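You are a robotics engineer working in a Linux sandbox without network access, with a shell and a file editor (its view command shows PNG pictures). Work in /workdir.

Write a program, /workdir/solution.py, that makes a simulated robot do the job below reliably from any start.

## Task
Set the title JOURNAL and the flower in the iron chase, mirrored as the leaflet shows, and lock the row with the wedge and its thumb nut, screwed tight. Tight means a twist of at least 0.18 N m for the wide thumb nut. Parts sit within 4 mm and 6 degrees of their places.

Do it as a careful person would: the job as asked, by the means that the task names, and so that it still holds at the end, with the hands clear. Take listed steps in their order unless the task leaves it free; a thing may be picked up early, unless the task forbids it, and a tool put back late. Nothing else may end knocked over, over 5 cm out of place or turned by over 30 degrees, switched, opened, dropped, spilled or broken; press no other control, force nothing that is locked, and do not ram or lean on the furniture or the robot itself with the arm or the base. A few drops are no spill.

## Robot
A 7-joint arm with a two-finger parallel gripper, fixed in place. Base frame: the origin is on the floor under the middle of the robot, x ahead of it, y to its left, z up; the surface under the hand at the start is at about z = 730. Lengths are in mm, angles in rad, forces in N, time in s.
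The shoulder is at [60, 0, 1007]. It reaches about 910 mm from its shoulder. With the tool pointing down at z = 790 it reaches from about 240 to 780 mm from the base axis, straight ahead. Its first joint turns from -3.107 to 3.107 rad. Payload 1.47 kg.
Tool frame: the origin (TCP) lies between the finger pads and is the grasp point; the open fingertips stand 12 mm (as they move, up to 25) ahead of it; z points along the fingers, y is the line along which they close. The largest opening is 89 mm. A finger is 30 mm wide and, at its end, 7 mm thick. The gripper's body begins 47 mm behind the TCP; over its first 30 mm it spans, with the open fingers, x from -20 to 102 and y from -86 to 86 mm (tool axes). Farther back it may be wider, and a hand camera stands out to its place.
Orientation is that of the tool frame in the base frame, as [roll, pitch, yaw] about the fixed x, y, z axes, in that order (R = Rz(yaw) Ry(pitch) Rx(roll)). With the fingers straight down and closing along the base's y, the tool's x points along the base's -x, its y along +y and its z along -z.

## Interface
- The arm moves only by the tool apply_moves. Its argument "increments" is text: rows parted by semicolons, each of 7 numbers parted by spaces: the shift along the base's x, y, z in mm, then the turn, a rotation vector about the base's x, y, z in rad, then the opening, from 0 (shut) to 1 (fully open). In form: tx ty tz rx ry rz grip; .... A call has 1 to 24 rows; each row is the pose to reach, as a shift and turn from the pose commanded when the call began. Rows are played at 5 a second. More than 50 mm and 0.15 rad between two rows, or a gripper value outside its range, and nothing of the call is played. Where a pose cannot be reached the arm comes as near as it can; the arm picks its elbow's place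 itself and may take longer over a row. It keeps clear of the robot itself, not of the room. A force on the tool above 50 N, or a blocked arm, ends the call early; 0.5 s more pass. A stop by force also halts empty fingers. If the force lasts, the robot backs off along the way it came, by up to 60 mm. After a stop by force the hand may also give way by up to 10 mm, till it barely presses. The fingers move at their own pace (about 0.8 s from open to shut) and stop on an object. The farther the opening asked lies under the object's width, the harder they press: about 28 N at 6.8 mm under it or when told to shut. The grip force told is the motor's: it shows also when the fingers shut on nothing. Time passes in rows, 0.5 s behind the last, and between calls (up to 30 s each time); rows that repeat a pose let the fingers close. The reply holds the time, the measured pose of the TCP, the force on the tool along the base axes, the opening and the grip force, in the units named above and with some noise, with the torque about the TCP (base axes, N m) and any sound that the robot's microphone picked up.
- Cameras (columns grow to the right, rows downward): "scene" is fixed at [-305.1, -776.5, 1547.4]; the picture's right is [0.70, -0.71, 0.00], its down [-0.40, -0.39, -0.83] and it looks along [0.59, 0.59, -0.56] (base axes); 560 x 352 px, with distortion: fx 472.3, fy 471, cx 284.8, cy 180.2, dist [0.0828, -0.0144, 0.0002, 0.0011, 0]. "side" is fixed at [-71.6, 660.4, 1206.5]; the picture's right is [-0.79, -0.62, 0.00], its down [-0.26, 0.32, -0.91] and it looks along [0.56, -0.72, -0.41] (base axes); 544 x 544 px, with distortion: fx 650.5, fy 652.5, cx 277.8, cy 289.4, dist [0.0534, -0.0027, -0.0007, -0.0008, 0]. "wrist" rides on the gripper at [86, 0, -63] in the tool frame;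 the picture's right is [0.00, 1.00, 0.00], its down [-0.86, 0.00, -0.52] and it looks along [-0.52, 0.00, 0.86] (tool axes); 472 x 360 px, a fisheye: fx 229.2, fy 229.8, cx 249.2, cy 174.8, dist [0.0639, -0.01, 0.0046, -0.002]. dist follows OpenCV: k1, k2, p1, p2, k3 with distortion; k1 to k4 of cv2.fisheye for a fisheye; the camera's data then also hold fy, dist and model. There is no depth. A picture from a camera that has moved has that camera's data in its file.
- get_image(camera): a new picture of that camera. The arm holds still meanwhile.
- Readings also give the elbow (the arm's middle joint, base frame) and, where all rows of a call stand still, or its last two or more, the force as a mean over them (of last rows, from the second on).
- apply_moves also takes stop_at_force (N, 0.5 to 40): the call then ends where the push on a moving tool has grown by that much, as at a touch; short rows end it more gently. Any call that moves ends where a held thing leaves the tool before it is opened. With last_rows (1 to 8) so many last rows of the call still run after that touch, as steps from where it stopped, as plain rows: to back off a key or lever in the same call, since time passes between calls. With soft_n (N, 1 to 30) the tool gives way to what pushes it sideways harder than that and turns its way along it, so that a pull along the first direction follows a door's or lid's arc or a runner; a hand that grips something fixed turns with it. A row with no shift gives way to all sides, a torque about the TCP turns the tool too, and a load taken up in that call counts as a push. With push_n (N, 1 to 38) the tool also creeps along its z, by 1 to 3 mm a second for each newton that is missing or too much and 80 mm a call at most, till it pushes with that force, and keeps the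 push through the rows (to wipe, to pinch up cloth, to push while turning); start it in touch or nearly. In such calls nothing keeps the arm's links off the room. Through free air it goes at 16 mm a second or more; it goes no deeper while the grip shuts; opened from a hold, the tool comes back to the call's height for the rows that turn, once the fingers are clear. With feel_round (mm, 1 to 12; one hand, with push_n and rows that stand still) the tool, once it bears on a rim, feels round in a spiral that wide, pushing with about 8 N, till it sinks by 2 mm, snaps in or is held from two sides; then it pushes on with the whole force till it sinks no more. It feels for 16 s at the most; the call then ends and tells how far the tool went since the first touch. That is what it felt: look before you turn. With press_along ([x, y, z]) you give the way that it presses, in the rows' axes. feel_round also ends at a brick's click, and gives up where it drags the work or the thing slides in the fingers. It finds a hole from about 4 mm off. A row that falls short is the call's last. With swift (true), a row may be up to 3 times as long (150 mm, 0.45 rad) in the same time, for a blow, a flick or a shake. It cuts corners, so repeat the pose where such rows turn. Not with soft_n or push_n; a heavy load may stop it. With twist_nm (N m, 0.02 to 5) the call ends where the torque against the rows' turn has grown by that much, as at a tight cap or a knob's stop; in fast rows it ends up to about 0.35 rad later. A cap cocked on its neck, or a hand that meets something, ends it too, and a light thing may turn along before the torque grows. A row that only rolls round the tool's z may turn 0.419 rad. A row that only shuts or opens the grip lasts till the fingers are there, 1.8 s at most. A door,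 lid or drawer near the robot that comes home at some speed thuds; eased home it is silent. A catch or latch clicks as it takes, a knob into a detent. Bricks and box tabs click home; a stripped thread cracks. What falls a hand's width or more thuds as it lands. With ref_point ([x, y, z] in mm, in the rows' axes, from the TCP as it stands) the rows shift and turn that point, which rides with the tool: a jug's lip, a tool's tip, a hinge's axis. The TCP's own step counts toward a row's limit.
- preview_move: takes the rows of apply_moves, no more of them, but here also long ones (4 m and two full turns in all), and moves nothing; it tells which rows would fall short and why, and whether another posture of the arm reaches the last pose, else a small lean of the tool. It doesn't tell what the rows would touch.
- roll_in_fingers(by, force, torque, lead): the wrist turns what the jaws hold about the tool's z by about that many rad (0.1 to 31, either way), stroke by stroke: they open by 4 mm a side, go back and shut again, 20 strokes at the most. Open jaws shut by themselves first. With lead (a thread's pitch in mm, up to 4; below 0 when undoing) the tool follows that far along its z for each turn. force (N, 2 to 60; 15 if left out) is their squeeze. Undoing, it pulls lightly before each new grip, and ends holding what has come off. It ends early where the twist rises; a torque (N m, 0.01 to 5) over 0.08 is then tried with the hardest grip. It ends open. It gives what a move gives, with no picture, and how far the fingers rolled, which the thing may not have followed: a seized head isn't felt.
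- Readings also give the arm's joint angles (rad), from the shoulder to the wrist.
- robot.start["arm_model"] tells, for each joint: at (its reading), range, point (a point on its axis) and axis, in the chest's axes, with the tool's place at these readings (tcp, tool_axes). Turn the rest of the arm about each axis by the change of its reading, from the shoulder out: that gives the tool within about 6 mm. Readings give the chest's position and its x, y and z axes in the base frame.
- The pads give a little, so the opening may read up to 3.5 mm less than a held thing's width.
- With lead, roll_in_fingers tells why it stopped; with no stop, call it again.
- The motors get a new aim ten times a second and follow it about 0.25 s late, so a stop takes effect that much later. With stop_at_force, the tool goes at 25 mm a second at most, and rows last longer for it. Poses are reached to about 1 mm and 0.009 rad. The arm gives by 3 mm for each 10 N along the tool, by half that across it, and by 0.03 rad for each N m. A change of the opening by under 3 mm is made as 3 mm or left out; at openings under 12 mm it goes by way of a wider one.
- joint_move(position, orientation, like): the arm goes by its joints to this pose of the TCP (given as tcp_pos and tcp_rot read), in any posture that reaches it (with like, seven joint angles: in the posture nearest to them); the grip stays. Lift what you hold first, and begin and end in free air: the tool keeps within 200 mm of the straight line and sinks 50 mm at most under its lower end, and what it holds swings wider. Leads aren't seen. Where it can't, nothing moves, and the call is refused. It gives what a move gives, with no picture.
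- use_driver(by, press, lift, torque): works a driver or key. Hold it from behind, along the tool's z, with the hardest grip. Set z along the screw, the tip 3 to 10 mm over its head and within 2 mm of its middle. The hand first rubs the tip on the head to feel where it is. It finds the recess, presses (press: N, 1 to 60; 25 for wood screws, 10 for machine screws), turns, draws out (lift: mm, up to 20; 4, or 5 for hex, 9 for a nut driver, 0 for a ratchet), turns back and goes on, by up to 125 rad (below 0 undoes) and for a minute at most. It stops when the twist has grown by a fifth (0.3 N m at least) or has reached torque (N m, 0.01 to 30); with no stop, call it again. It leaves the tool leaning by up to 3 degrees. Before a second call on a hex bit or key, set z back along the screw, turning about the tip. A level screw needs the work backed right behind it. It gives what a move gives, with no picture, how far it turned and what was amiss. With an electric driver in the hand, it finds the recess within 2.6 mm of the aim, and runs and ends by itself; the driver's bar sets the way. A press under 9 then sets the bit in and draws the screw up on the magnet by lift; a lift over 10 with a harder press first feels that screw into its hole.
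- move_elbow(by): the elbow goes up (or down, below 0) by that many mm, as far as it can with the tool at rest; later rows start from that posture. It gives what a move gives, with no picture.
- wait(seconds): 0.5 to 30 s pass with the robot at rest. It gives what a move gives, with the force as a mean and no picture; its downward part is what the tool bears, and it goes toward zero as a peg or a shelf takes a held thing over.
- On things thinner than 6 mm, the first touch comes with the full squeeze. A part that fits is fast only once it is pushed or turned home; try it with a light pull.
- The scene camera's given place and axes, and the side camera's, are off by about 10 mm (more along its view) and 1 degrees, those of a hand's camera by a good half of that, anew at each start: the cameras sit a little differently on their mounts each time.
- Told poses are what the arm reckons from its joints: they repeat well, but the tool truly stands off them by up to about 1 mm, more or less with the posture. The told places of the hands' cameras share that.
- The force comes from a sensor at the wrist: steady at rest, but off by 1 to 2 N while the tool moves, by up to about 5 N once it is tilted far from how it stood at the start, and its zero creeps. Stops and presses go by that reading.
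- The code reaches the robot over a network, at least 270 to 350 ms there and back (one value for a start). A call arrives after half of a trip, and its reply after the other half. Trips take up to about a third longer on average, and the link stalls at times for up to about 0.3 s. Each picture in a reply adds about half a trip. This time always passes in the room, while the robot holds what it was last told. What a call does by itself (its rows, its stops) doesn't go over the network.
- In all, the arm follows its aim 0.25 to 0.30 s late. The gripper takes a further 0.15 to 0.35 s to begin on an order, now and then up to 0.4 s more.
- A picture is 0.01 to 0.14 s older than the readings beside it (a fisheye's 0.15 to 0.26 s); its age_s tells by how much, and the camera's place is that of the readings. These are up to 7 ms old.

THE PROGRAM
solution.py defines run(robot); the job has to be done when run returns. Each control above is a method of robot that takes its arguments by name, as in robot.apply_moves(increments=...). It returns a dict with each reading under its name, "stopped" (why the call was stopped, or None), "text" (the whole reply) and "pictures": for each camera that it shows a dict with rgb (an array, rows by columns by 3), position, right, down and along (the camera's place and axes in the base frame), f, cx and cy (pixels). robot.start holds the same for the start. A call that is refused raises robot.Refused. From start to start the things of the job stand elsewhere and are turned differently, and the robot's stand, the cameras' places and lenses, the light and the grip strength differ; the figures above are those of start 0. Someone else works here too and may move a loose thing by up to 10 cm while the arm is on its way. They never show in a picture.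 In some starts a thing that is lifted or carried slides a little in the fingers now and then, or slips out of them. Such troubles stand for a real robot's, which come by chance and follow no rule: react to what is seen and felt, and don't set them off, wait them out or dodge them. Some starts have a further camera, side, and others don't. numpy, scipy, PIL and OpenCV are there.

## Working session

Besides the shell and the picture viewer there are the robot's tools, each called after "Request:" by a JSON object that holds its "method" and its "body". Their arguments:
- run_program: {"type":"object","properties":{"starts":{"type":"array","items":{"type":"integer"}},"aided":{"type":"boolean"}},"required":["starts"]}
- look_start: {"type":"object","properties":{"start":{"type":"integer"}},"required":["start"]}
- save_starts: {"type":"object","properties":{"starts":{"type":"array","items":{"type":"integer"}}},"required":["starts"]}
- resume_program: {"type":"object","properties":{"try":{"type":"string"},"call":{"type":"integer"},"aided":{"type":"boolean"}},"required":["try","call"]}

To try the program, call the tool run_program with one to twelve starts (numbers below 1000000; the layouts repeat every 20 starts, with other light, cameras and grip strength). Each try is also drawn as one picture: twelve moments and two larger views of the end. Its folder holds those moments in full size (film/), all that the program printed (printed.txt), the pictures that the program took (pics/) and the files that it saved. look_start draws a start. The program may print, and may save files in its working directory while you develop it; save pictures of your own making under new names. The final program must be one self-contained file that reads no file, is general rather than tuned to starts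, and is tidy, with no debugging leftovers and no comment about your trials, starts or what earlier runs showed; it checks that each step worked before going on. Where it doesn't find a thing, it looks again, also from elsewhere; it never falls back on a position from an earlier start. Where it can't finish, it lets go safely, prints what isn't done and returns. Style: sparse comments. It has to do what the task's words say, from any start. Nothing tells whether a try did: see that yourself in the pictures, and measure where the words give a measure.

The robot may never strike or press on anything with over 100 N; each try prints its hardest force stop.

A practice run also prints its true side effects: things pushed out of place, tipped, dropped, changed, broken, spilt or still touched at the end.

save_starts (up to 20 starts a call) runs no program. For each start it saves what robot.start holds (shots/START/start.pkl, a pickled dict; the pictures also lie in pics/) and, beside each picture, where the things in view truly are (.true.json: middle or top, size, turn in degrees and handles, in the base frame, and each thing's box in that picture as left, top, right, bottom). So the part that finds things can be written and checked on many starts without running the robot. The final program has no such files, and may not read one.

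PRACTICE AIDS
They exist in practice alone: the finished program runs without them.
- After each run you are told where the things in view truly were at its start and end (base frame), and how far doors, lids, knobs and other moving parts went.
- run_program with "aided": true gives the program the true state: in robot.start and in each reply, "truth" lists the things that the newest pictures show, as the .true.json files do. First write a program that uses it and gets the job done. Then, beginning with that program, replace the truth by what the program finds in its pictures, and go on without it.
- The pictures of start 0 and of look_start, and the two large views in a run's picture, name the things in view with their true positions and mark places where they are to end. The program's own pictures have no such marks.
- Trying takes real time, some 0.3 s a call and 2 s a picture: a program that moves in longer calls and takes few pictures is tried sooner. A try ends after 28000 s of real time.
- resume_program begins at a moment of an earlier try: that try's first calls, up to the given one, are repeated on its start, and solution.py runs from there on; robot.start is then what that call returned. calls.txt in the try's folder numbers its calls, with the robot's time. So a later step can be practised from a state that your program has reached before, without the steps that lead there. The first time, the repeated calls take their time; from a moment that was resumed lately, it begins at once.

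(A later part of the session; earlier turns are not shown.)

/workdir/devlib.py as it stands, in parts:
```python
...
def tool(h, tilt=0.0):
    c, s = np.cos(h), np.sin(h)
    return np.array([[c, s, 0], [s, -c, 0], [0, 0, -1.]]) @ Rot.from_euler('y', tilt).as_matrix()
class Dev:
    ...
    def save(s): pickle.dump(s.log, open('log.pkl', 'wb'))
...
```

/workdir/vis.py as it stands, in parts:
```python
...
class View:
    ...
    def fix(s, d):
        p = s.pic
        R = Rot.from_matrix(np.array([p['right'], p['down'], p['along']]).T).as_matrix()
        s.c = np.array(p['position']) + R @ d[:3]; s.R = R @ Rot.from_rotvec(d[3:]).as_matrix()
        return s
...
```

View /workdir/v/a.png

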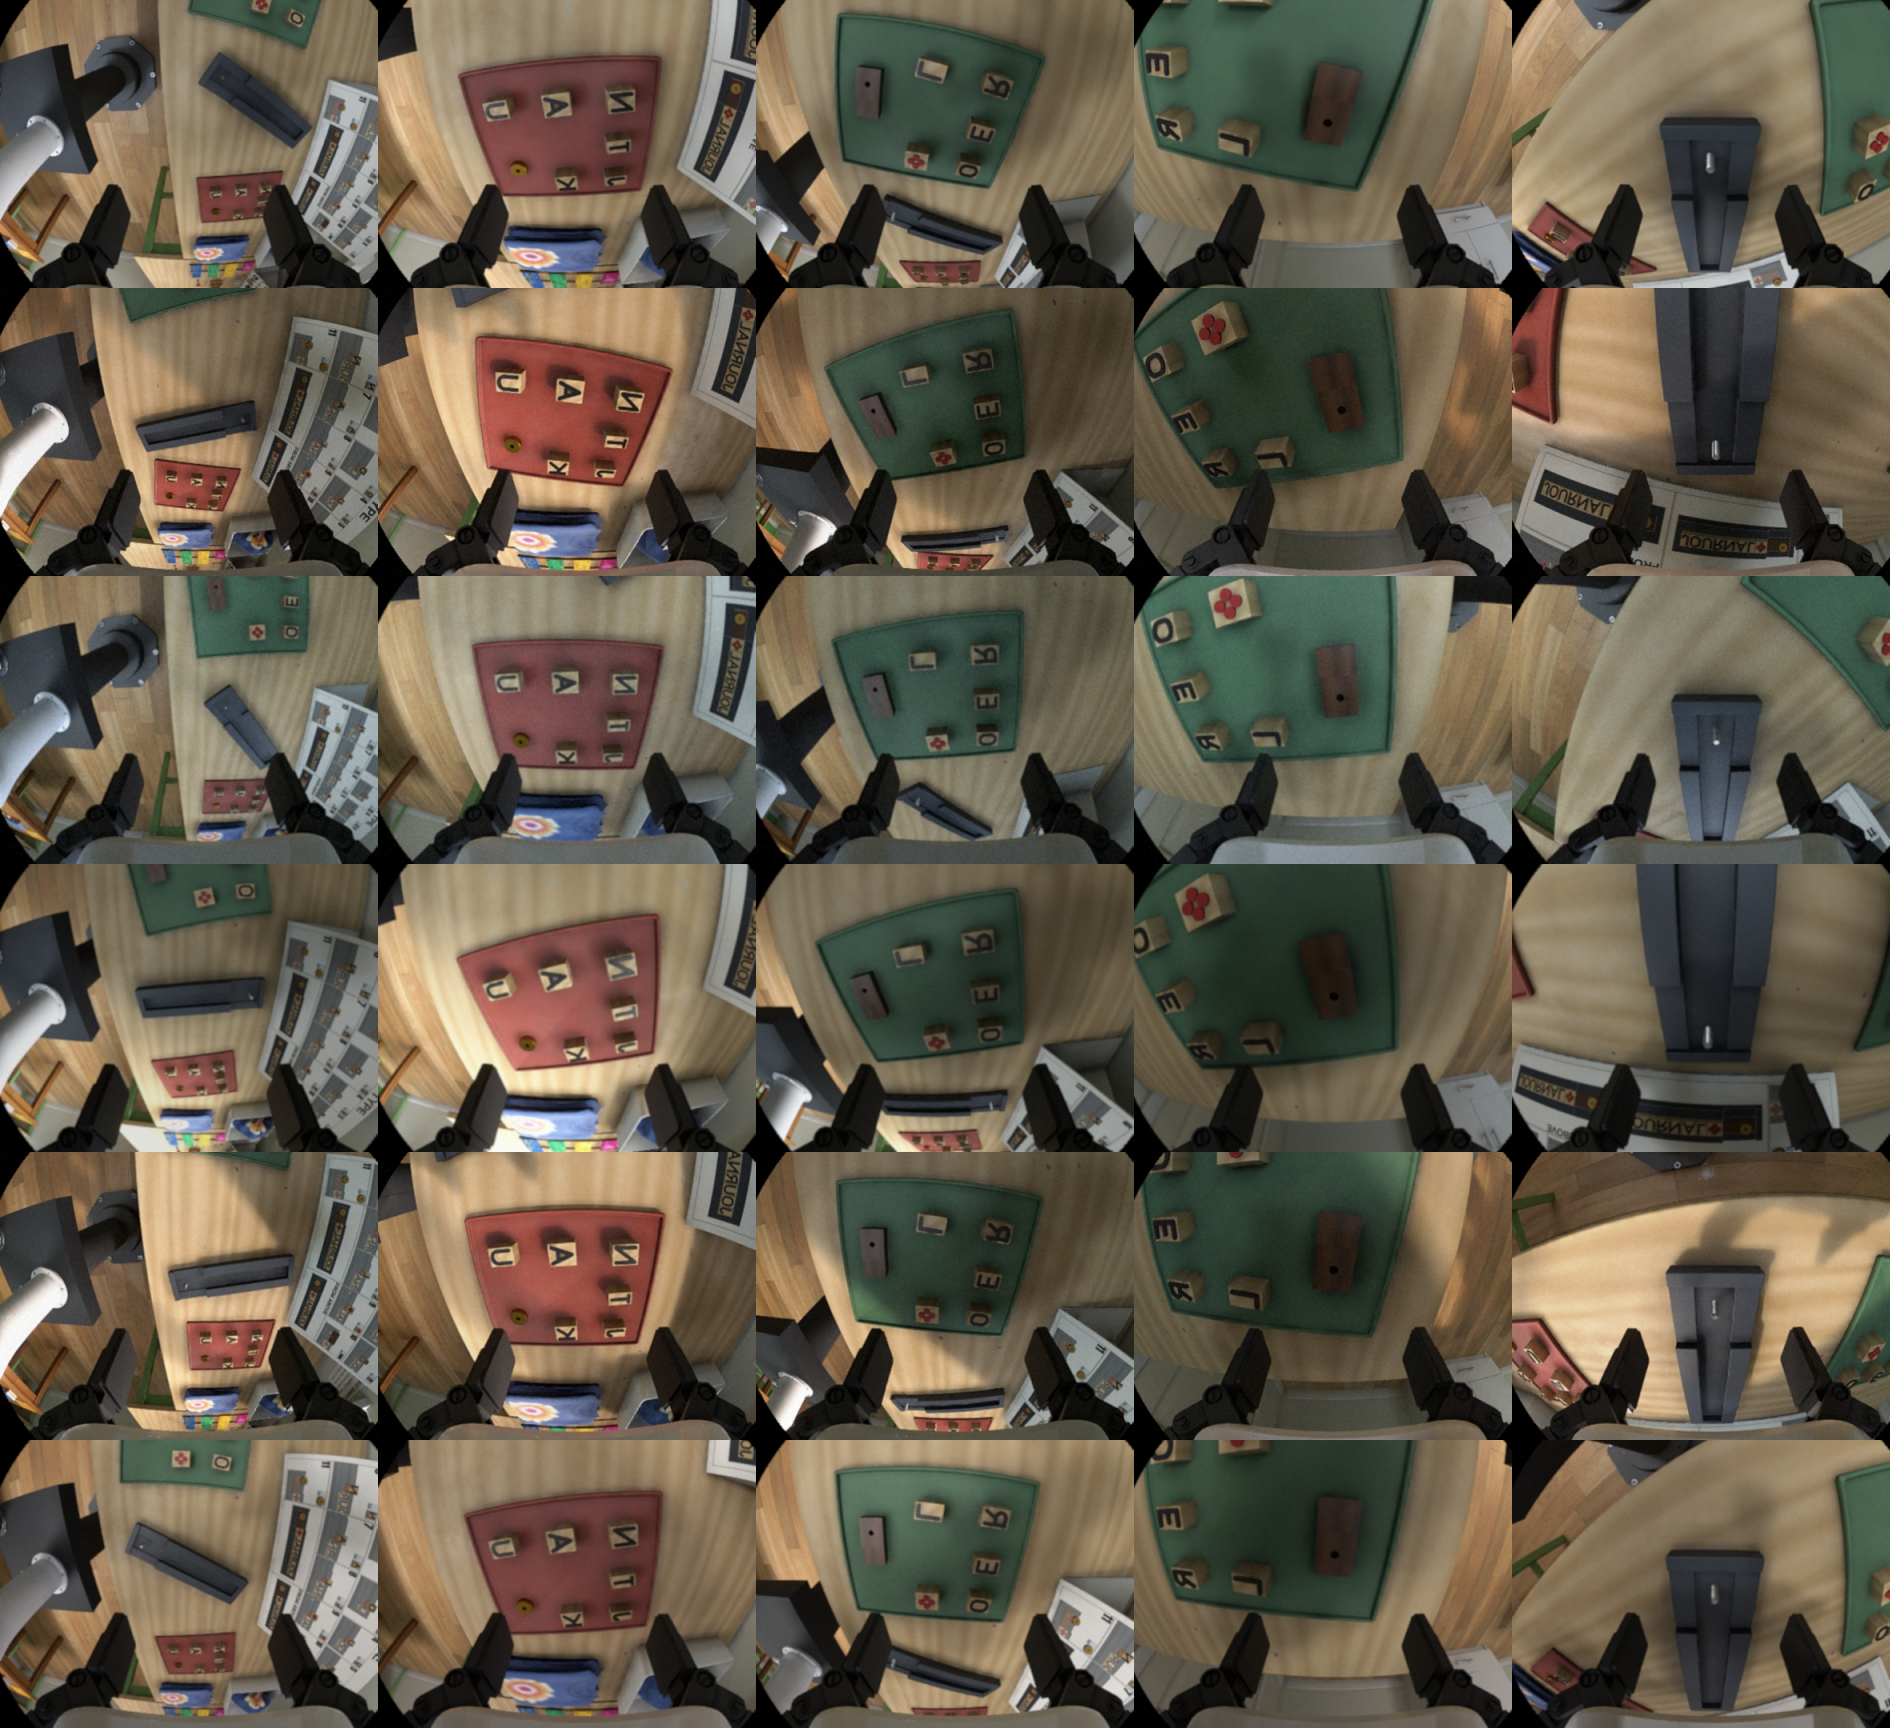

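```bash
cd /workdir; cat > t5.py <<'EOF'
from vis import *
np.set_printoptions(precision=3,suppress=True,linewidth=150)
for f in ['004_start0']+[f'006_start{s}' for s in (1,2,7,8,9,10)]:
    log=pickle.load(open(f'runs/{f}/log.pkl','rb'))
    M=[];m=[]
    for l in log:
        R=Rot.from_euler('xyz',l['o']['tcp_rot']).as_matrix(); v=View(l['pic'])
        m.append(R.T@(v.c-l['o']['tcp_pos'])); M.append(Rot.from_matrix(R.T@v.R@np.array([[0,1,0],[-.856,0,-.517],[-.517,0,.856]])).as_rotvec()*1000)
    print(f,np.mean(m,0),np.std(m,0),np.mean(M,0),np.std(M,0), log[0]['pic']['f'],log[0]['pic']['cx'])
print(np.array(m)[:8]);print(np.array(M)[:8])
for s in range(20):
    d=pickle.load(open(f'shots/{s}/start.pkl','rb')); p=d['pictures']['wrist']; print(p['f'],p['cx'],p['cy'],end=' | ')
EOF
python3 t5.py
```

```text
004_start0 [ 86.378   0.472 -62.939] [0.469 0.687 0.179] [-0.091 -0.393  0.093] [0.68  0.905 0.801] 229.2 249.2
006_start1 [ 85.794  -0.094 -62.916] [0.645 0.506 0.32 ] [-0.224 -0.259 -0.849] [0.59  0.748 0.83 ] 229.2 249.2
006_start2 [ 85.978  -0.328 -62.826] [0.755 0.415 0.382] [-0.337 -0.417  1.155] [0.898 0.749 1.901] 229.2 249.2
006_start7 [ 85.876  -0.272 -62.96 ] [0.676 0.498 0.283] [ 0.03   0.312 -1.264] [0.608 0.989 0.751] 229.2 249.2
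006_start8 [ 86.357  -0.095 -63.008] [0.463 0.541 0.143] [-0.446  0.327 -1.084] [0.827 1.526 0.834] 229.2 249.2
006_start9 [ 86.307  -0.337 -62.943] [0.485 0.645 0.201] [-0.304  0.163 -0.628] [0.457 0.882 0.829] 229.2 249.2
006_start10 [ 85.815   0.341 -62.87 ] [0.516 0.815 0.216] [ 0.161 -0.319  0.597] [0.901 1.253 0.848] 229.2 249.2
[[ 85.897   0.947 -62.699]
 [ 86.015   0.622 -62.373]
 [ 86.174   0.98  -62.773]
 [ 85.8     1.28  -62.901]
 [ 85.795   1.014 -63.131]
 [ 85.702   1.246 -62.798]
 [ 85.378   0.059 -63.131]
 [ 86.015   0.906 -62.867]]
[[-0.074 -0.949  1.16 ]
 [ 1.606 -1.197  0.044]
 [ 0.701 -0.247 -0.143]
 [ 0.38  -2.332 -0.394]
 [-0.674 -0.885  1.284]
 [ 0.177 -0.274  0.982]
 [-0.457 -1.258  1.277]
 [ 0.461 -1.278 -0.433]]
229.2 249.2 174.8 | 229.2 249.2 174.8 | 229.2 249.2 174.8 | 229.2 249.2 174.8 | 229.2 249.2 174.8 | 229.2 249.2 174.8 | 229.2 249.2 174.8 | 229.2 249.2 174.8 | 229.2 249.2 174.8 | 229.2 249.2 174.8 | 229.2 249.2 174.8 | 229.2 249.2 174.8 | 229.2 249.2 174.8 | 229.2 249.2 174.8 | 229.2 249.2 174.8 | 229.2 249.2 174.8 | 229.2 249.2 174.8 | 229.2 249.2 174.8 | 229.2 249.2 174.8 | 229.2 249.2 174.8 | 
```

```bash
cd /workdir; cat > t5.py <<'EOF'
from vis import *
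import re
np.set_printoptions(precision=2,suppress=True,linewidth=150)
log=pickle.load(open('runs/003_start5/log.pkl','rb'))
txt=open('runs/003_start5/printed.txt').read().split('dict_keys')
for (t,o),tx in zip(log,txt):
    v=View(o['pictures']['wrist']); R=v.R@np.array([[0,1,0],[-.856,0,-.517],[-.517,0,.856]])
    tcp=np.array(eval(re.findall(r'tcp_pos: (.*)',tx)[-1])); err=np.array(list(map(float,re.findall(r'err \[(.*)\]',tx)[-1].split())))
    print(tcp-err,'read-cmd',err,'cam-cmd',v.c-R@[86,0,-63]-(tcp-err))
log=pickle.load(open('runs/005_start0/log.pkl','rb'))
for l in log[:10]:
    v=View(l['pic']); R=v.R@np.array([[0,1,0],[-.856,0,-.517],[-.517,0,.856]]); print(v.c-R@[86,0,-63]-l['o']['tcp_pos'], l['o']['joint angles'])
EOF
python3 t5.py
```

```text
[470. -52. 900.] read-cmd [ 0.1 -0.5 -0.2] cam-cmd [ 0.45 -1.05 -0.14]
[500. -52. 820.] read-cmd [ 0.7 -0.1 -0.2] cam-cmd [ 0.67 -1.23 -0.01]
[528.72  47.62 790.  ] read-cmd [-0.42 -0.62 -0.3 ] cam-cmd [-0.26 -1.14 -0.23]
[478.72  47.62 790.  ] read-cmd [-0.52 -0.42 -0.2 ] cam-cmd [-0.22 -0.97 -0.27]
[ 511.28 -151.62  790.  ] read-cmd [ 0.32  0.32 -0.4 ] cam-cmd [ 0.27 -1.19  0.17]
[ 461.28 -151.62  790.  ] read-cmd [ 0.02 -0.08  0.5 ] cam-cmd [ 0.44 -1.05  0.37]
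[478.72  47.62 790.  ] read-cmd [ 0.08 -0.42 -0.4 ] cam-cmd [ 0.74 -1.04  0.5 ]
[478.72  97.62 790.  ] read-cmd [-0.12  0.08  0.4 ] cam-cmd [ 0.41 -0.63  0.41]
[560.  35. 900.] read-cmd [-0.4  0.1 -0.4] cam-cmd [ 0.08 -0.61 -0.06]
[560. -60. 850.] read-cmd [ 0.2  0.6 -0.2] cam-cmd [-0.04 -0.4  -0.11]
[560. 120. 850.] read-cmd [-0.3  0.3  0.4] cam-cmd [-0.13 -0.32 -0.18]
[408. 257. 850.] read-cmd [-0.6 -0.9  0.1] cam-cmd [-0.12 -1.66  0.03]
[408. 257. 790.] read-cmd [ 0.1 -0.5 -0.7] cam-cmd [ 0.47 -1.12 -0.28]
[479. 183. 850.] read-cmd [ 0.6 -0.3  0.3] cam-cmd [ 0.34 -1.55  0.28]
[479. 183. 790.] read-cmd [-0.4 -0.5 -0.4] cam-cmd [ 0.17 -1.22  0.03]
[549. 242. 850.] read-cmd [-0.1  0.2  0.3] cam-cmd [ 0.05 -0.96  0.49]
[549. 242. 790.] read-cmd [ 0.2 -0.5  0.2] cam-cmd [ 0.35 -1.45 -0.31]
[ 462. -293.  850.] read-cmd [ 0.5 -0.2 -0.1] cam-cmd [ 0.22 -1.32  0.09]
[ 462. -293.  790.] read-cmd [ 0.  -0.3  0.5] cam-cmd [ 0.41 -0.74  0.18]
[ 593. -369.  850.] read-cmd [-0.6 -0.7 -0.1] cam-cmd [-0.34 -1.15 -0.15]
[ 593. -369.  790.] read-cmd [ 0.  -0.2 -0.3] cam-cmd [ 0.29 -0.7  -0.52]
[ 449. -390.  850.] read-cmd [-0.5 -0.2  0.2] cam-cmd [ 0.14 -1.05  0.22]
[ 449. -390.  790.] read-cmd [-0.3 -0.5 -0.3] cam-cmd [ 0.14 -1.18 -0.28]
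[-0.04  0.72 -0.33] [0.339, -0.368, -0.316, 2.44, -0.126, 1.058, -1.466]
[ 0.75  0.18 -0.1 ] [0.042, -0.271, -0.581, 2.887, -0.311, 0.506, -1.485]
[0.56 0.37 0.01] [0.147, -0.26, -0.459, 2.89, -0.246, 0.499, -1.321]
[0.84 0.32 0.15] [0.159, -0.112, -0.569, 2.752, -0.14, 0.48, -1.525]
[0.75 0.42 0.  ] [0.216, 0.091, -0.532, 2.541, 0.091, 0.525, -1.634]
[0.88 0.39 0.33] [0.051, 0.398, -0.469, 2.133, 0.286, 0.672, -1.852]
[0.82 0.31 0.01] [0.14, 0.389, -0.436, 2.136, 0.267, 0.665, -1.717]
[ 1.25  0.43 -0.02] [0.209, -0.093, -0.515, 2.501, -0.066, 0.723, -1.492]
[ 1.02 -0.1  -0.14] [-0.105, -0.559, -0.127, 3.126, -0.127, 0.574, 0.232]
[ 0.8   0.17 -0.18] [-0.079, -0.276, -0.166, 2.927, -0.098, 0.489, 0.176]
```

```bash
cd /workdir; cat > t5.py <<'EOF'
from vis import *
log=pickle.load(open('runs/005_start0/log.pkl','rb'))
a=log[2]['pic']['rgb'][110:160,170:330]; 
log=pickle.load(open('runs/006_start8/log.pkl','rb'))
b=log[5]['pic']['rgb'][275:325,155:315]
g=lambda im:cv2.resize(np.clip(255*(im[...,::-1]/255.)**.7*1.2,0,255).astype(np.uint8),None,fx=7,fy=7,interpolation=cv2.INTER_CUBIC)
cv2.imwrite('v/a.png',np.vstack([g(a),g(b)]))
EOF
python3 t5.py
```

```text
(no output)
```

View /workdir/v/a.png

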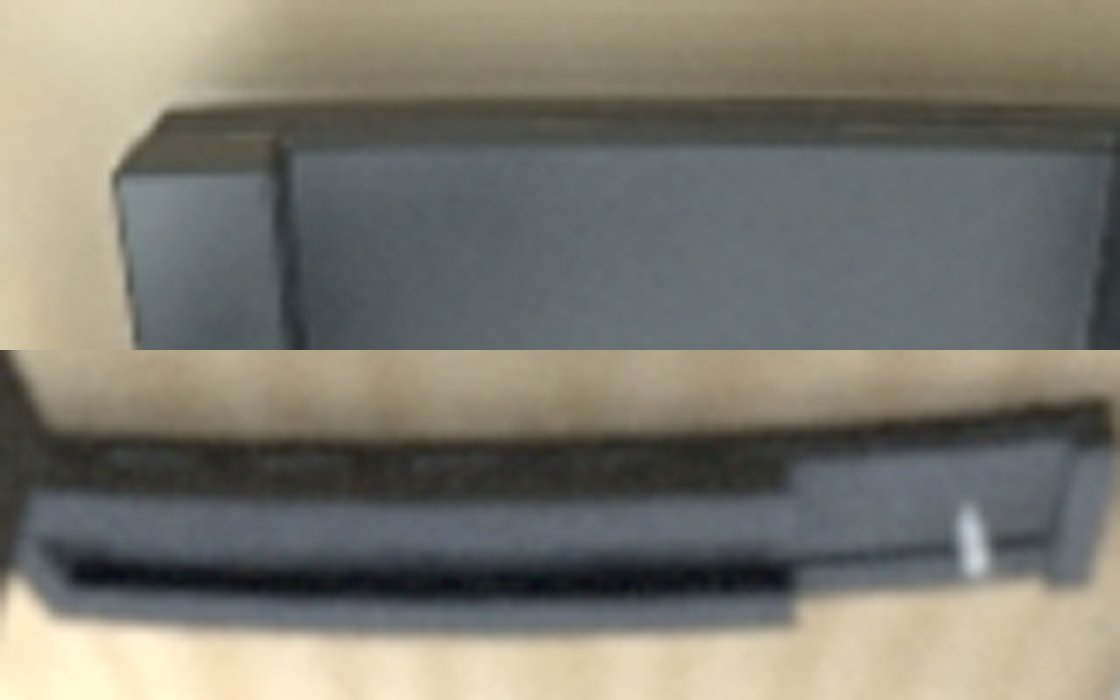

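```bash
cd /workdir; cat > part_vision.py <<'EOF'
"""Sets JOURNAL and the flower in the iron chase and locks the row with the wedge and its thumb nut."""
import cv2
import numpy as np
from scipy import ndimage
from scipy.optimize import least_squares
from scipy.spatial.transform import Rotation

PI = np.pi
ROW = ['J', 'O', 'U', 'R', 'N', 'A', 'L', 'flower']

# Heights above the table, and places along the chase (its x points to the closed end), in mm.
TRAY_FLOOR, CHASE_FLOOR, LOW_WALL, HIGH_WALL, STUD_TOP = 4.0, 10.0, 14.0, 22.0, 29.0
CLOSED_END, STUD_X = 124.3, -105.2
BODY = 30.0


# ---------------------------------------------------------------- geometry

def wrap(angle):
    return (angle + PI) % (2 * PI) - PI


def unit(v):
    return v / (np.linalg.norm(v, axis=-1, keepdims=True) + 1e-12)


def direction(angle):
    return np.array([np.cos(angle), np.sin(angle), 0.0])


def turn(vector):
    return Rotation.from_rotvec(vector).as_matrix()


class Pose:
    def __init__(self, p=(0, 0, 0), R=np.eye(3)):
        self.p, self.R = np.array(p, float), R

    def __call__(self, points):
        return np.asarray(points, float) @ self.R.T + self.p

    def __matmul__(self, other):
        return Pose(self(other.p), self.R @ other.R)

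    def inverse(self):
        return Pose(-self.p @ self.R, self.R.T)

    def nudged(self, step):
        return self @ Pose(step[:3], turn(step[3:]))

    def shifted(self, by):
        return Pose(self.p + by, self.R)

    def at_height(self, z):
        return Pose([*self.p[:2], z], self.R)

    @property
    def yaw(self):
        return np.arctan2(self.R[1, 1] + self.R[0, 0] * 0, -self.R[0, 1]) * 0 + np.arctan2(self.R[1, 0], self.R[0, 0])

    @property
    def lean(self):
        return np.arccos(min(1.0, abs(self.R[2, 2])))


def level(x, y, z, yaw):
    return Pose([x, y, z], turn([0, 0, yaw]))


def hits(origins, rays, boxes, nearest=0.0, farthest=np.inf):
    """Which rays meet one of the boxes (rows of x0, x1, y0, y1, z0, z1)?"""
    rays = np.where(abs(rays) < 1e-9, 1e-9, rays)[..., None, :]
    origins = origins[..., None, :]
    a, b = (boxes[:, 0::2] - origins) / rays, (boxes[:, 1::2] - origins) / rays
    enter, leave = np.minimum(a, b).max(-1), np.maximum(a, b).min(-1)
    return ((leave > enter) & (leave > nearest) & (enter < farthest)).any(-1)


def fingertip(gap):
    """How far the fingertips stand ahead of the TCP at this opening."""
    return float(np.interp(gap, [0, 14, 30, 40, 50, 70, 89], [24.4, 25.4, 25.2, 24.2, 23.0, 19.0, 12.4]))


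# ---------------------------------------------------------------- shapes of the parts

def circle(radius, count):
    normals = np.array([direction(a) for a in np.arange(count) * 2 * PI / count])
    return radius * normals, np.cross([0, 0, 1], normals), normals


def line(a, b, normal, step):
    a, b = np.array(a, float), np.array(b, float)
    count = max(2, int(np.linalg.norm(b - a) / step))
    points = a + (np.arange(count)[:, None] + 1) / (count + 1) * (b - a)
    return points, np.tile(unit(b - a), (count, 1)), np.tile(unit(np.array(normal, float)), (count, 1))


def join(edges):
    return tuple(np.vstack(part) for part in zip(*edges))


def silhouette(boxes, eye, step):
    """Points, tangents and outward normals of the boxes' level edges that stand out against the background."""
    edges = []
    for x0, x1, y0, y1, z0, z1 in boxes:
        for z, up in ((z0, -1), (z1, 1)):
            edges += [line((x0, y, z), (x1, y, z), (0, out, up), step) for y, out in ((y0, -1), (y1, 1))]
            edges += [line((x, y0, z), (x, y1, z), (out, 0, up), step) for x, out in ((x0, -1), (x1, 1))]
    points, tangents, normals = join(edges)
    across = unit(np.cross(tangents, points - eye))
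    across *= np.sign((across * normals).sum(1))[:, None]
    keep = np.ones(len(points), bool)
    for margin in (0.05, 2.0):
        keep &= ~hits(eye, points + margin * across - eye, boxes)
    return points[keep], tangents[keep], across[keep]


def arc(x, y, radius, start, end):
    return [(x + radius * np.cos(a), y + radius * np.sin(a)) for a in np.radians(np.linspace(start, end, 13))]


class Block:
    """A type block. Its origin is the middle of the face; y is up in the mirrored glyph."""
    height, channel = 22.0, 'wood'

    def __init__(self, name, width, strokes, pen=2.15, symmetric=False):
        self.name, self.width, self.symmetric = name, width, symmetric
        x, y = np.meshgrid(np.arange(-80, 81) * 0.2, np.arange(-80, 81) * 0.2)
        grid = np.stack([x, y], -1)
        self.clear = np.full(x.shape, np.inf)
        for stroke in map(np.array, strokes):
            for a, b in zip(stroke, stroke[1:]):
                t = np.clip((grid - a) @ (b - a) / ((b - a) @ (b - a) + 1e-9), 0, 1)
                self.clear = np.minimum(self.clear, np.linalg.norm(grid - a - t[..., None] * (b - a), axis=-1) - pen)
        contours, _ = cv2.findContours((self.clear < 0).astype(np.uint8), cv2.RETR_LIST, cv2.CHAIN_APPROX_NONE)
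        j, i = np.vstack(contours)[::5, 0].T
        dy, dx = np.gradient(ndimage.gaussian_filter(self.clear, 2), 0.2)
        normals = np.stack([dx[i, j], dy[i, j], 0 * i], 1)
        smooth = np.linalg.norm(normals, axis=1) > 0.93
        normals = unit(normals)
        points = np.stack([x[i, j], y[i, j], 0 * i + 0.5], 1) - self.clear[i, j][:, None] * normals
        self.outline = points[smooth], np.cross([0, 0, 1], normals[smooth]), normals[smooth]

    def edges(self, eye):
        return self.outline

    def face(self, blur=0.9):
        """Points 1 mm apart on the face, and how much bare wood shows at each."""
        columns = int(self.width - 1.6) // 2
        x, y = np.meshgrid(np.arange(-columns, columns + 1.0), np.arange(-14, 15.0))
        bare = ndimage.gaussian_filter((self.clear > 0).astype(np.float32), blur / 0.2)
        return np.stack([x, y, 0 * x + 0.5], -1), bare[(80 + 5 * y).astype(int), (80 + 5 * x).astype(int)]


class Wedge:
    """Its origin is the top of the hole; x points to the end that meets the row."""
    name, height, width, channel, symmetric = 'wedge', 12.0, 61.0, 'colour', False
    boxes = np.array([[-18.5, 42.5, -15, 15, -12, 0]])

    def edges(self, eye):
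        return join([silhouette(self.boxes, eye, 2.5), circle(3.5, 28)])


class Nut:
    """Its origin is the top of the hole."""
    name, height, width, channel, symmetric = 'nut', 10.0, 26.0, 'colour', True

    def edges(self, eye):
        points, tangents, normals = circle(12.4, 48)
        far = normals @ unit(eye) < 0.1
        return join([(points[far], tangents[far], normals[far]), circle(3.3, 28)])


class Chase:
    """Its origin is on the table under its middle."""
    name, channel = 'chase', 'wood'
    boxes = np.array([[-61.9, 136, -36, 36, 4, HIGH_WALL], [-124.3, -61.9, -36, 36, 4, LOW_WALL],
                      [-136, -124.3, -36, 36, 4, 18]])

    def edges(self, eye):
        return silhouette(self.boxes, eye, 3.0)


CAP = 10.85
BLOCKS = {block.name: block for block in (
    Block('J', 16.8, [[(-4.45, CAP)] + arc(0, -6.4, 4.45, 180, 360) + [(4.45, -5.9)]]),
    Block('O', 24.0, [arc(0, 2.8, 8.05, 0, 180) + arc(0, -2.8, 8.05, 180, 360) + [(8.05, 2.8)]], symmetric=True),
    Block('U', 22.7, [[(-7.45, CAP)] + arc(0, -3.4, 7.45, 180, 360) + [(7.45, CAP)]]),
    Block('R', 21.7, [[(6.9, -CAP), (6.9, CAP)] + arc(-1.3, 5.45, 5.4, 90, 270) + [(6.9, 0.05)],
                      [(0.3, 0), (-6.9, -CAP)]]),
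    Block('N', 25.0, [[(-8.7, CAP), (-8.7, -CAP), (8.7, CAP), (8.7, -CAP)]], symmetric=True),
    Block('A', 26.4, [[(-9.3, -CAP), (0, CAP), (9.3, -CAP)], [(-6.5, -4.3), (6.5, -4.3)]]),
    Block('L', 19.2, [[(5.65, CAP), (5.65, -CAP), (-5.65, -CAP)]]),
    Block('flower', 28.0, [[petal, petal] for petal in ((6.9, 0), (-6.9, 0), (0, 6.9), (0, -6.9))], 4.7, True),
    Block('E', 20.4, [[(-6.1, CAP), (6.1, CAP), (6.1, -CAP), (-6.1, -CAP)], [(6.1, 0), (-3.7, 0)]]),
    Block('T', 18.0, [[(-5.1, CAP), (5.1, CAP)], [(0, CAP), (0, -CAP)]]),
    Block('K', 26.7, [[(9.5, CAP), (9.5, -CAP)], [(-9.5, CAP), (9.5, -2)], [(2.5, 2.5), (-9.5, -CAP)]]))}
WEDGE, NUT, CHASE = Wedge(), Nut(), Chase()


# ---------------------------------------------------------------- the hand camera

MOUNT = Pose([86, 0, -63], Rotation.from_matrix([[0, -0.856, -0.517], [1, 0, 0], [0, -0.517, 0.856]]).as_matrix())


class Picture:
    def __init__(self, data, gap, correction):
        self.data, self.gap = data, gap
        axes = np.array([data['right'], data['down'], data['along']]).T
        self.told = Pose(data['position'], Rotation.from_matrix(axes).as_matrix())
        self.tool = self.told @ MOUNT.inverse()
        self.correct(correction)
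        self.rgb = np.asarray(data['rgb'], np.float32)
        soft = cv2.GaussianBlur(self.rgb, (0, 0), 0.6)
        self.channels = {'wood': (soft @ np.float32([0.5, 1.0, -0.8]))[..., None], 'colour': np.log(soft + 15)}
        self.usable = self._usable()

    def correct(self, correction):
        self.camera = self.told.nudged(correction)
        self.eye = self.camera.p

    def _usable(self):
        """The pixels inside the lens's circle that the gripper leaves free."""
        height, width = self.rgb.shape[:2]
        pixels = np.stack(np.meshgrid(np.arange(width), np.arange(height)), -1)
        rays = self.rays(pixels[::2, ::2])
        inner, tip = self.gap / 2, fingertip(self.gap)
        boxes = [[-45, 45, -90, 90, -200, -42]]
        for y0, y1 in ((inner - 0.5, inner + 13), (-inner - 13, -inner + 0.5)):
            boxes += [[-17, 17, y0, y1, -60, tip + 1.5]]
        for y0, y1 in ((inner - 6, 100), (-100, -inner + 6)):
            boxes += [[-22, 22, y0, y1, -100, tip - 45]]
        free = ~hits(self.tool.inverse()(self.eye), rays @ self.tool.R, np.array(boxes))
        free &= rays @ self.camera.R[:, 2] > np.cos(0.98)
        free = cv2.resize(free.astype(np.uint8), (width, height), interpolation=cv2.INTER_NEAREST)
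        return cv2.erode(free, np.ones((5, 5), np.uint8), borderValue=0).astype(np.float32)

    def _stretch(self, angle):
        k, q = self.data['dist'], angle * angle
        return 1 + q * (k[0] + q * (k[1] + q * (k[2] + q * k[3])))

    def project(self, points):
        d, v = self.data, (np.asarray(points, float) - self.eye) @ self.camera.R
        radius = np.hypot(v[..., 0], v[..., 1]) + 1e-9
        angle = np.minimum(np.arctan2(radius, v[..., 2]), 1.5)
        scale = angle * self._stretch(angle) / radius
        return np.stack([d['f'] * scale * v[..., 0] + d['cx'], d['fy'] * scale * v[..., 1] + d['cy']], -1)

    def rays(self, pixels):
        d = self.data
        a, b = (pixels[..., 0] - d['cx']) / d['f'], (pixels[..., 1] - d['cy']) / d['fy']
        angle = radius = np.hypot(a, b) + 1e-9
        for _ in range(6):
            angle = radius / self._stretch(angle)
        return np.stack([a / radius * np.sin(angle), b / radius * np.sin(angle), np.cos(angle)], -1) @ self.camera.R.T

    def read(self, image, points):
        """The image's values where these points of the room show."""
        pixels = self.project(points).astype(np.float32)
        flat = pixels if pixels.ndim == 3 else pixels.reshape(1, -1, 2)
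        values = cv2.remap(image, flat[..., 0], flat[..., 1], cv2.INTER_LINEAR)
        return values.reshape(pixels.shape[:-1] + values.shape[2:])

    def shows(self, points):
        return self.read(self.usable, points) > 0.99


def plane(pose, half_x, half_y, step):
    """A grid of points in the pose's xy plane."""
    nx, ny = int(half_x / step), int(half_y / step)
    x, y = np.meshgrid(np.arange(-nx, nx + 1) * step, np.arange(-ny, ny + 1) * step)
    return pose(np.stack([x, y, 0 * x], -1))


def find_edges(picture, part, pose, reach):
    """Looks for the part's edges within reach (px) of where the pose puts them."""
    points, tangents, normals = part.edges(pose.inverse()(picture.eye))
    seen = picture.shows(pose(points))
    points, tangents, normals = points[seen], tangents[seen], normals[seen]
    pixels = picture.project(pose(points))
    along = unit(picture.project(pose(points + 0.1 * tangents)) - pixels)
    out = along[:, ::-1] * [1, -1]
    out *= np.sign(((picture.project(pose(points + 0.1 * normals)) - pixels) * out).sum(1))[:, None]
    offsets = np.arange(-reach - 1, reach + 1.01, 0.25)
    spots = (pixels[:, None, None] + offsets[:, None, None] * out[:, None, None]
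             + np.array([-0.8, 0, 0.8])[:, None] * along[:, None, None])
    image = picture.channels[part.channel]
    profile = np.stack([ndimage.map_coordinates(layer, [spots[..., 1], spots[..., 0]], order=1, mode='nearest').mean(2)
                        for layer in image.transpose(2, 0, 1)], -1)
    slope = profile[:, 6:] - profile[:, :-6]
    slope = slope[..., 0] if part.channel == 'wood' else np.linalg.norm(slope, axis=-1)
    slope = ndimage.gaussian_filter1d(slope, 1.5, axis=1, mode='nearest')
    peak = slope.argmax(1)
    inner = np.clip(peak, 1, slope.shape[1] - 2)
    before, top, after = (slope[np.arange(len(peak)), inner + k] for k in (-1, 0, 1))
    offset = offsets[inner + 3] + 0.125 * (before - after) / np.minimum(before - 2 * top + after, -1e-9)
    found = (peak == inner) & (top > (2.5 if part.channel == 'wood' else 0.03))
    return points, pixels + np.clip(offset, -reach - 1, reach + 1)[:, None] * out, out, found


ON_TABLE = (10, 10, 0, 0, 0, 0.2)


def fit(picture, part, pose, reaches=(3, 2, 1.5), freedom=ON_TABLE):
    """Fits the pose to the edges. Returns it, the share of edge points that agree, and its uncertainty."""
    freedom = np.array(freedom, float)
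    free = np.flatnonzero(freedom)
    start, state = pose, np.zeros(6)
    for reach in reaches:
        points, targets, out, found = find_edges(picture, part, start.nudged(state), reach)
        if found.sum() < 12:
            return start, 0.0, freedom

        def miss(x):
            return ((picture.project(start.nudged(x)(points)) - targets) * out).sum(1)

        for scale in (0.6, 0.35, 0.25, 0.25):
            error = miss(state)
            slopes = np.stack([(miss(state + 1e-3 * freedom * np.eye(6)[k]) - error) / 1e-3 for k in free], 1)
            weight = found / (1 + (error / (scale * reach)) ** 2)
            normal = slopes.T @ (weight[:, None] * slopes) + np.eye(len(free))
            pull = slopes.T @ (weight * error) + state[free] / freedom[free]
            state[free] -= freedom[free] * np.linalg.solve(normal, pull)
    doubt = np.zeros(6)
    doubt[free] = freedom[free] * np.sqrt(np.diag(np.linalg.inv(normal)))
    return start.nudged(state), float(np.mean(found & (abs(miss(state)) < 0.8))), doubt


def peaks(score, least, spacing, most):
    rows, columns = np.nonzero((score == ndimage.maximum_filter(score, spacing)) & (score > least))
    return sorted(zip(rows, columns), key=lambda place: -score[place])[:most]


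def likeness(picture, block, pose):
    """How well the picture shows this block's face at this pose, from 0 to 1."""
    points, bare = block.face(max(0.6, np.linalg.norm(pose.p - picture.eye) / 220))
    points = pose(points)
    seen = picture.shows(points)
    if seen.mean() < 0.8:
        return 0.0
    values, bare = picture.read(picture.channels['wood'], points)[seen], bare[seen]
    wood, ink = (np.median(picture.read(picture.rgb, points)[seen][where], 0) for where in (bare > 0.7, bare < 0.3))
    red = ink[0] / (ink[1] + 1) > 1.35 * wood[0] / (wood[1] + 1)
    if red != (block.name == 'flower') or not 0.85 < wood[0] / (wood[1] + 1) < 1.6 or values.std() < 2:
        return 0.0
    return float(np.corrcoef(values, bare)[0, 1])


def find_blocks(picture, middle, half, blocks, yaws):
    """Searches a square around middle (at the height of the faces). Returns (likeness, block, pose), best first."""
    guesses = []
    faces = [(block, block.face(1.1)[1]) for block in blocks]
    for yaw in yaws:
        points = plane(level(*middle, yaw), half + 15, half + 15, 1.0)
        seen = picture.shows(points) & (unit(points - picture.eye)[..., 2] < -0.5)
        seen = cv2.blur(seen.astype(np.float32), (17, 25)) > 0.85
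        image = picture.read(picture.channels['wood'], points)
        image = image + np.float32(2) * (np.indices(image.shape).sum(0) % 2).astype(np.float32)
        for block, face in faces:
            rows, columns = face.shape[0] // 2, face.shape[1] // 2
            inside = np.s_[rows:-rows, columns:-columns]
            score = cv2.matchTemplate(image, face, cv2.TM_CCOEFF_NORMED) * seen[inside]
            if score.max() > 0.55:
                guesses += [(score[place], block, level(*points[inside][place], yaw)) for place in peaks(score, 0.55, 9, 3)]
    results, tried = [], []
    for _, block, pose in sorted(guesses, key=lambda guess: -guess[0]):
        near = [other for other, place in tried if np.linalg.norm(place - pose.p) < 12]
        if block in near or len(near) > 2 or len(tried) > 60:
            continue
        tried.append((block, pose.p))
        pose, share, _ = fit(picture, block, pose)
        if share > 0.6:
            results.append((likeness(picture, block, pose), block, pose))
    kept = []
    for result in sorted(results, key=lambda result: -result[0]):
        if result[0] > 0.75 and all(np.linalg.norm(result[2].p - other[2].p) > 15 for other in kept):
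            kept.append(result)
    return kept


def dark_holes(picture, middle, half):
    points = plane(level(*middle, 0), half + 10, half + 10, 0.7)
    image = np.log(picture.read(picture.rgb.max(2), points) + 8)
    image = cv2.GaussianBlur(image, (0, 0), 1.8)
    around = np.min([np.roll(image, np.round(10 * direction(a)[:2]).astype(int), (0, 1))
                     for a in np.arange(10) * PI / 5], 0)
    seen = cv2.erode(picture.shows(points).astype(np.uint8), np.ones((15, 15), np.uint8), borderValue=0)
    return [points[place] for place in peaks((around - image) * seen, 0.12, 9, 12)]


def find_holed(picture, part, middle, half, yaws):
    """Searches for the wedge or the nut by its hole. Returns the pose, or None."""
    best, best_share = None, 0.6
    for hole in dark_holes(picture, middle, half):
        ring = picture.read(picture.rgb, hole + circle(7.5, 16)[0])
        red, green, blue = np.median(ring, 0) + 1
        if (blue < 0.52 * green and green < 1.1 * red) != (part is NUT) or green > 1.12 * red:
            continue
        poses = [level(*hole, yaw) for yaw in (yaws if part is WEDGE else yaws[:1])]
        pose, share, _ = fit(picture, part, max(poses, key=lambda pose: edge_contrast(picture, part, pose)))
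        if share > best_share and edge_contrast(picture, part, pose) > 0.12:
            best, best_share = pose, share
    return best


def edge_contrast(picture, part, pose):
    points, _, normals = part.edges(pose.inverse()(picture.eye))
    inside, outside = (picture.read(picture.channels['colour'], pose(points + k * normals)) for k in (-2, 2))
    return np.minimum(np.linalg.norm(inside - outside, axis=1), 0.4) @ picture.shows(pose(points)) / len(points)


def find_chase(pictures, middle, half):
    """Searches for an iron frame of the chase's size. Returns the score and a pose, which may be end for end."""
    step = 2.5
    points = plane(level(*middle, 0), half + 150, half + 150, step)
    iron, steepest = np.zeros(points.shape[:2], np.float32), np.full(points.shape[:2], 0.45)
    for picture in pictures:
        rgb = picture.read(picture.rgb, points)
        warmth = (rgb[..., :2].max(-1) - rgb[..., 2]) / (rgb.sum(-1) + 10)
        steep = -unit(points - picture.eye)[..., 2] * picture.shows(points)
        better = steep > steepest
        if better.any():
            cold = np.clip((np.percentile(warmth[steep > 0.45], 70) - warmth - 0.11) / 0.04, -1, 1)
            iron[better], steepest[better] = cold[better], steep[better]
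    best = 0.0, None
    grid = plane(Pose(), 155, 155, step)
    for yaw in np.radians(np.arange(0, 180, 3)):
        x, y = abs(level(0, 0, 0, -yaw)(grid)[..., :2]).transpose(2, 0, 1)
        beyond = np.maximum(x - 136, y - 36)
        kernel = np.zeros(x.shape, np.float32)
        for zone, weight in (((beyond < -2) & (beyond > -16), 0.5), ((beyond > 3) & (y > 39) & (beyond < 14), -0.35),
                             ((beyond > 3) & (y <= 39) & (beyond < 14), -0.15)):
            kernel[zone] = weight / zone.sum()
        score = cv2.filter2D(iron, -1, kernel, borderType=cv2.BORDER_CONSTANT)
        place = np.unravel_index(score.argmax(), score.shape)
        if score[place] > best[0]:
            best = float(score[place]), level(*points[place], yaw)
    return best


def stud_gleam(picture, chase):
    """How much brighter than the iron around it the place of the stud is; None if that is out of view."""
    axis = [[STUD_X, 0, z] for z in np.linspace(CHASE_FLOOR + 4, STUD_TOP, 12)]
    stud, around = (chase(np.vstack([circle(r, 8)[0] + point for r in radii for point in axis]))
                    for radii in ((0.7, 2), (7, 9)))
    if not picture.shows(stud).all():
        return None
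    light = picture.rgb.mean(2)
    return np.percentile(picture.read(light, stud), 90) / (np.percentile(picture.read(light, around), 70) + 3)


def calibrate(sightings, correction, face_z):
    """Finds the camera's true seat on the hand, and the faces' height, from blocks seen in several pictures."""
    pictures = list({id(picture): picture for picture, _, _ in sightings}.values())
    names = sorted({name for _, name, _ in sightings})
    places = [np.median([pose.p[:2] for _, other, pose in sightings if other == name], 0) for name in names]
    pixels = [picture.project(pose([0, 0, 0.5])) for picture, _, pose in sightings]

    def miss(x):
        blocks, play = x[7:7 + 2 * len(names)].reshape(-1, 2), x[7 + 2 * len(names):].reshape(-1, 3)
        for picture in pictures:
            picture.correct(x[:6])
        errors = [picture.project([*blocks[names.index(name)], x[6] + 0.5] + play[pictures.index(picture)]) - pixel
                  for (picture, name, _), pixel in zip(sightings, pixels)]
        return np.concatenate([np.ravel(errors) / 0.2, play.ravel() / 0.25, x[:3] / 8, x[3:6] / 0.02])

    start = np.concatenate([correction, [face_z], *places, np.zeros(3 * len(pictures))])
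    solution = least_squares(miss, start, loss='soft_l1', f_scale=1.5, x_scale='jac')
    scatter = 0.2 * np.percentile(abs(miss(solution.x)[:2 * len(sightings)]), 85)
    return solution.x[:6], solution.x[6], scatter
EOF
sed -i 's/return np.arctan2(self.R\[1, 1\].* \* 0 + np/return np/' part_vision.py
cat > t6.py <<'EOF'
from part_vision import *
import pickle,sys,time
np.set_printoptions(precision=2,suppress=True,linewidth=170)
key=lambda n:'ornament' if n=='flower' else n.lower()
ALL=np.radians(np.arange(0,360,10))
for s in sys.argv[1:]:
    log=pickle.load(open(f'runs/006_start{s}/log.pkl','rb')); th=log[-1]['truth']
    pics=[Picture(l['pic'],88.8,np.zeros(6)) for l in log]
    print('== start',s)
    t=time.time()
    for i in (0,1,2,3,4,5):
        p=pics[i]; H=p.eye[2]-756; mid=p.eye-.3*H*direction(p.tool.yaw); mid[2]=756
        if i<4: mid[0]=500
        r=find_blocks(p,mid,230 if i<4 else 150,BLOCKS.values(),ALL)
        out=[]
        for sc,b,po in r:
            tr=th.get(key(b.name)); e=np.linalg.norm(po.p[:2]-tr['centre'][:2]) if tr else 99; a=np.degrees(wrap(po.yaw-np.radians(tr['yaw']))) if tr else 0
            if b.symmetric: a=(a+45)%90-45
            out.append('%s %.2f'%(b.name,sc)+('' if e<10 and abs(a)<6 else ' BAD(%.0f %.0f)'%(e,a)))
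        print(i,', '.join(out))
    print('t',time.time()-t); t=time.time()
    for i,part,z in((4,NUT,744),(19,NUT,744),(5,WEDGE,746),(13,WEDGE,746),(4,WEDGE,746),(5,NUT,744),(0,WEDGE,746),(3,NUT,744)):
        p=pics[i]; H=p.eye[2]-756; mid=p.eye-.3*H*direction(p.tool.yaw); mid[2]=z
        po=find_holed(p,part,mid,150,np.radians(np.arange(0,360,5))); tr=th[part.name]
        print(i,part.name,None if po is None else (po([12*(part is WEDGE),0,0])[:2]-tr['centre'][:2], round(np.degrees(po.yaw)-tr['yaw'])*(part is WEDGE)),end=' | ')
    print('t',time.time()-t); t=time.time()
    sc,po=find_chase(pics[:4],[500,0,748],250); tr=log[0]['truth'].get('chase',log[2]['truth']['chase'])
    print('chase',sc,po.p[:2]-tr['centre'][:2],np.degrees(po.yaw)-tr['yaw'],'t',time.time()-t)
    # calibration
    corr=np.zeros(6); fz=756
    for it in range(2):
        sight=[]
        for p in pics[5:13]:
            for n in ('O','E','R','L','flower'):
                tr=th[key(n)]
                for sc,b,po in find_blocks(p,[*tr['centre'][:2],fz],14,[BLOCKS[n]],[np.radians(tr['yaw'])])[:1]: sight.append((p,n,po))
        corr,fz,scat=calibrate(sight,corr,fz)
        print('cal',len(sight),corr*[1,1,1,57,57,57],round(fz,2),round(scat,2))
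    for p in pics: p.correct(corr)
    for i in range(14,19):
        tr=log[i]['truth']['chase']; g=level(*tr['centre'][:2],fz-26,np.radians(tr['yaw']))
        po,sh,db=fit(pics[i],CHASE,g,(5,3,1.5)); fl=g@level(0,0,0,PI); po2,sh2,_=fit(pics[i],CHASE,fl,(5,3,1.5))
        print(' chase',i,(g.inverse()@po).p[:2],round(np.degrees((g.inverse()@po).yaw),2),'share %.2f/%.2f'%(sh,sh2),db[[0,1,5]]*[1,1,57],[None if x is None else round(float(x),2) for x in(stud_gleam(pics[i],po),stud_gleam(pics[i],po2))])
    np.save(f'runs/006_start{s}/corr.npy',[*corr,fz])
EOF
python3 t6.py 1 8
```

```text
== start 1
0 L 0.94, R 0.92, flower 0.91, O 0.88, E 0.88, T 0.85 BAD(592 72), L 0.83 BAD(276 167), T 0.78 BAD(668 17), L 0.75 BAD(291 17)
1 O 0.95, T 0.85 BAD(648 90), T 0.83 BAD(459 33)
2 A 0.96, N 0.94, U 0.93, K 0.91, L 0.91 BAD(744 -85), T 0.90, L 0.86 BAD(374 164), J 0.83, T 0.83 BAD(380 11), L 0.82 BAD(663 -89), L 0.77 BAD(562 107), L 0.76 BAD(342 165)
3 N 0.98, K 0.96, J 0.91, T 0.91, L 0.84 BAD(718 16), L 0.82 BAD(705 107), L 0.79 BAD(727 -162), T 0.78 BAD(343 82), T 0.78 BAD(351 -95)
4 N 0.98, A 0.97, U 0.96, T 0.96, K 0.95, J 0.93, L 0.80 BAD(528 -75)
5 L 0.96, R 0.95, E 0.94, flower 0.94, O 0.94, L 0.76 BAD(66 -176)
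t 14.370513200759888
4 nut (array([-4.01, -1.22]), 0) | 19 nut (array([-1.49, -2.23]), 0) | 5 wedge (array([-5.25, -2.63]), 1) | 13 wedge (array([2.28, 3.23]), -1) | 4 wedge None | 5 nut None | 0 wedge (array([-3.26, -1.28]), -1) | 3 nut (array([-3.65,  1.22]), 0) | t 1.4576711654663086
chase 0.9875072836875916 [-3.5  0.5] 180.0 t 0.30208873748779297
cal 35 [ 1.04 -4.44  0.84 -0.68  0.49 -0.22] 756.26 0.19
cal 35 [ 1.1  -4.46  0.86 -0.71  0.47 -0.23] 756.5 0.17
 chase 14 [-0.18  1.07] 0.05 share 1.00/0.68 [0.23 0.11 0.08] [2.25, 0.99]
 chase 15 [-0.57  0.18] -0.08 share 1.00/0.61 [0.4  0.08 0.07] [2.86, 0.98]
 chase 16 [0.04 0.69] -0.02 share 1.00/0.61 [0.22 0.13 0.11] [None, 1.07]
 chase 17 [-12.02   0.72] -0.08 share 0.94/0.63 [0.64 0.07 0.06] [None, None]
 chase 18 [0.13 0.46] -0.1 share 1.00/0.64 [0.15 0.17 0.12] [3.96, None]
== start 8
0 L 0.93, flower 0.93, L 0.91 BAD(69 -177), E 0.89, R 0.88, O 0.80, L 0.77 BAD(80 98)
1 flower 0.96, O 0.91, L 0.85 BAD(90 93), L 0.84 BAD(331 168), T 0.83 BAD(272 171), J 0.79 BAD(508 -17)
2 A 0.95, N 0.91, K 0.88 BAD(11 -3), U 0.88, L 0.86 BAD(452 -99), T 0.83, L 0.78 BAD(323 2)
3 A 0.98, N 0.97, K 0.96, T 0.94, U 0.93, L 0.91 BAD(617 85), J 0.90
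4 A 0.96, T 0.94 BAD(10 2), U 0.93 BAD(13 1), K 0.93 BAD(16 -0), N 0.93, J 0.91 BAD(14 2), T 0.76 BAD(150 -102)
5 flower 0.94 BAD(14 -1), L 0.93 BAD(10 0), R 0.90, E 0.89 BAD(10 0), O 0.86 BAD(13 3), L 0.78 BAD(68 -178)
t 13.291335582733154
4 nut (array([ -5.45, -13.1 ]), 0) | 19 nut None | 5 wedge (array([ -8.44, -12.  ]), 0) | 13 wedge None | 4 wedge None | 5 nut None | 0 wedge None | 3 nut (array([-3.9 , -5.34]), 0) | t 1.399683952331543
chase 0.9158945679664612 [-3.  -2.5] 181.0 t 0.2940218448638916
cal 24 [  3.11 -11.73   8.    -0.52  -0.49   0.49] 754.67 0.43
cal 35 [  2.73 -11.36   8.    -0.51  -0.41   0.33] 755.42 0.25
 chase 14 [ 0.51 -1.01] -0.31 share 1.00/0.79 [0.24 0.12 0.09] [2.72, 0.97]
 chase 15 [0.92 0.05] -0.48 share 0.99/0.63 [0.43 0.09 0.07] [3.82, 0.96]
 chase 16 [0.95 0.11] -0.37 share 1.00/0.58 [0.15 0.23 0.15] [None, 0.95]
 chase 17 [0.57 0.22] -0.41 share 0.99/0.52 [1.43 0.08 0.07] [None, None]
 chase 18 [0.67 0.1 ] -0.44 share 0.98/0.48 [0.22 0.17 0.13] [5.38, None]
```

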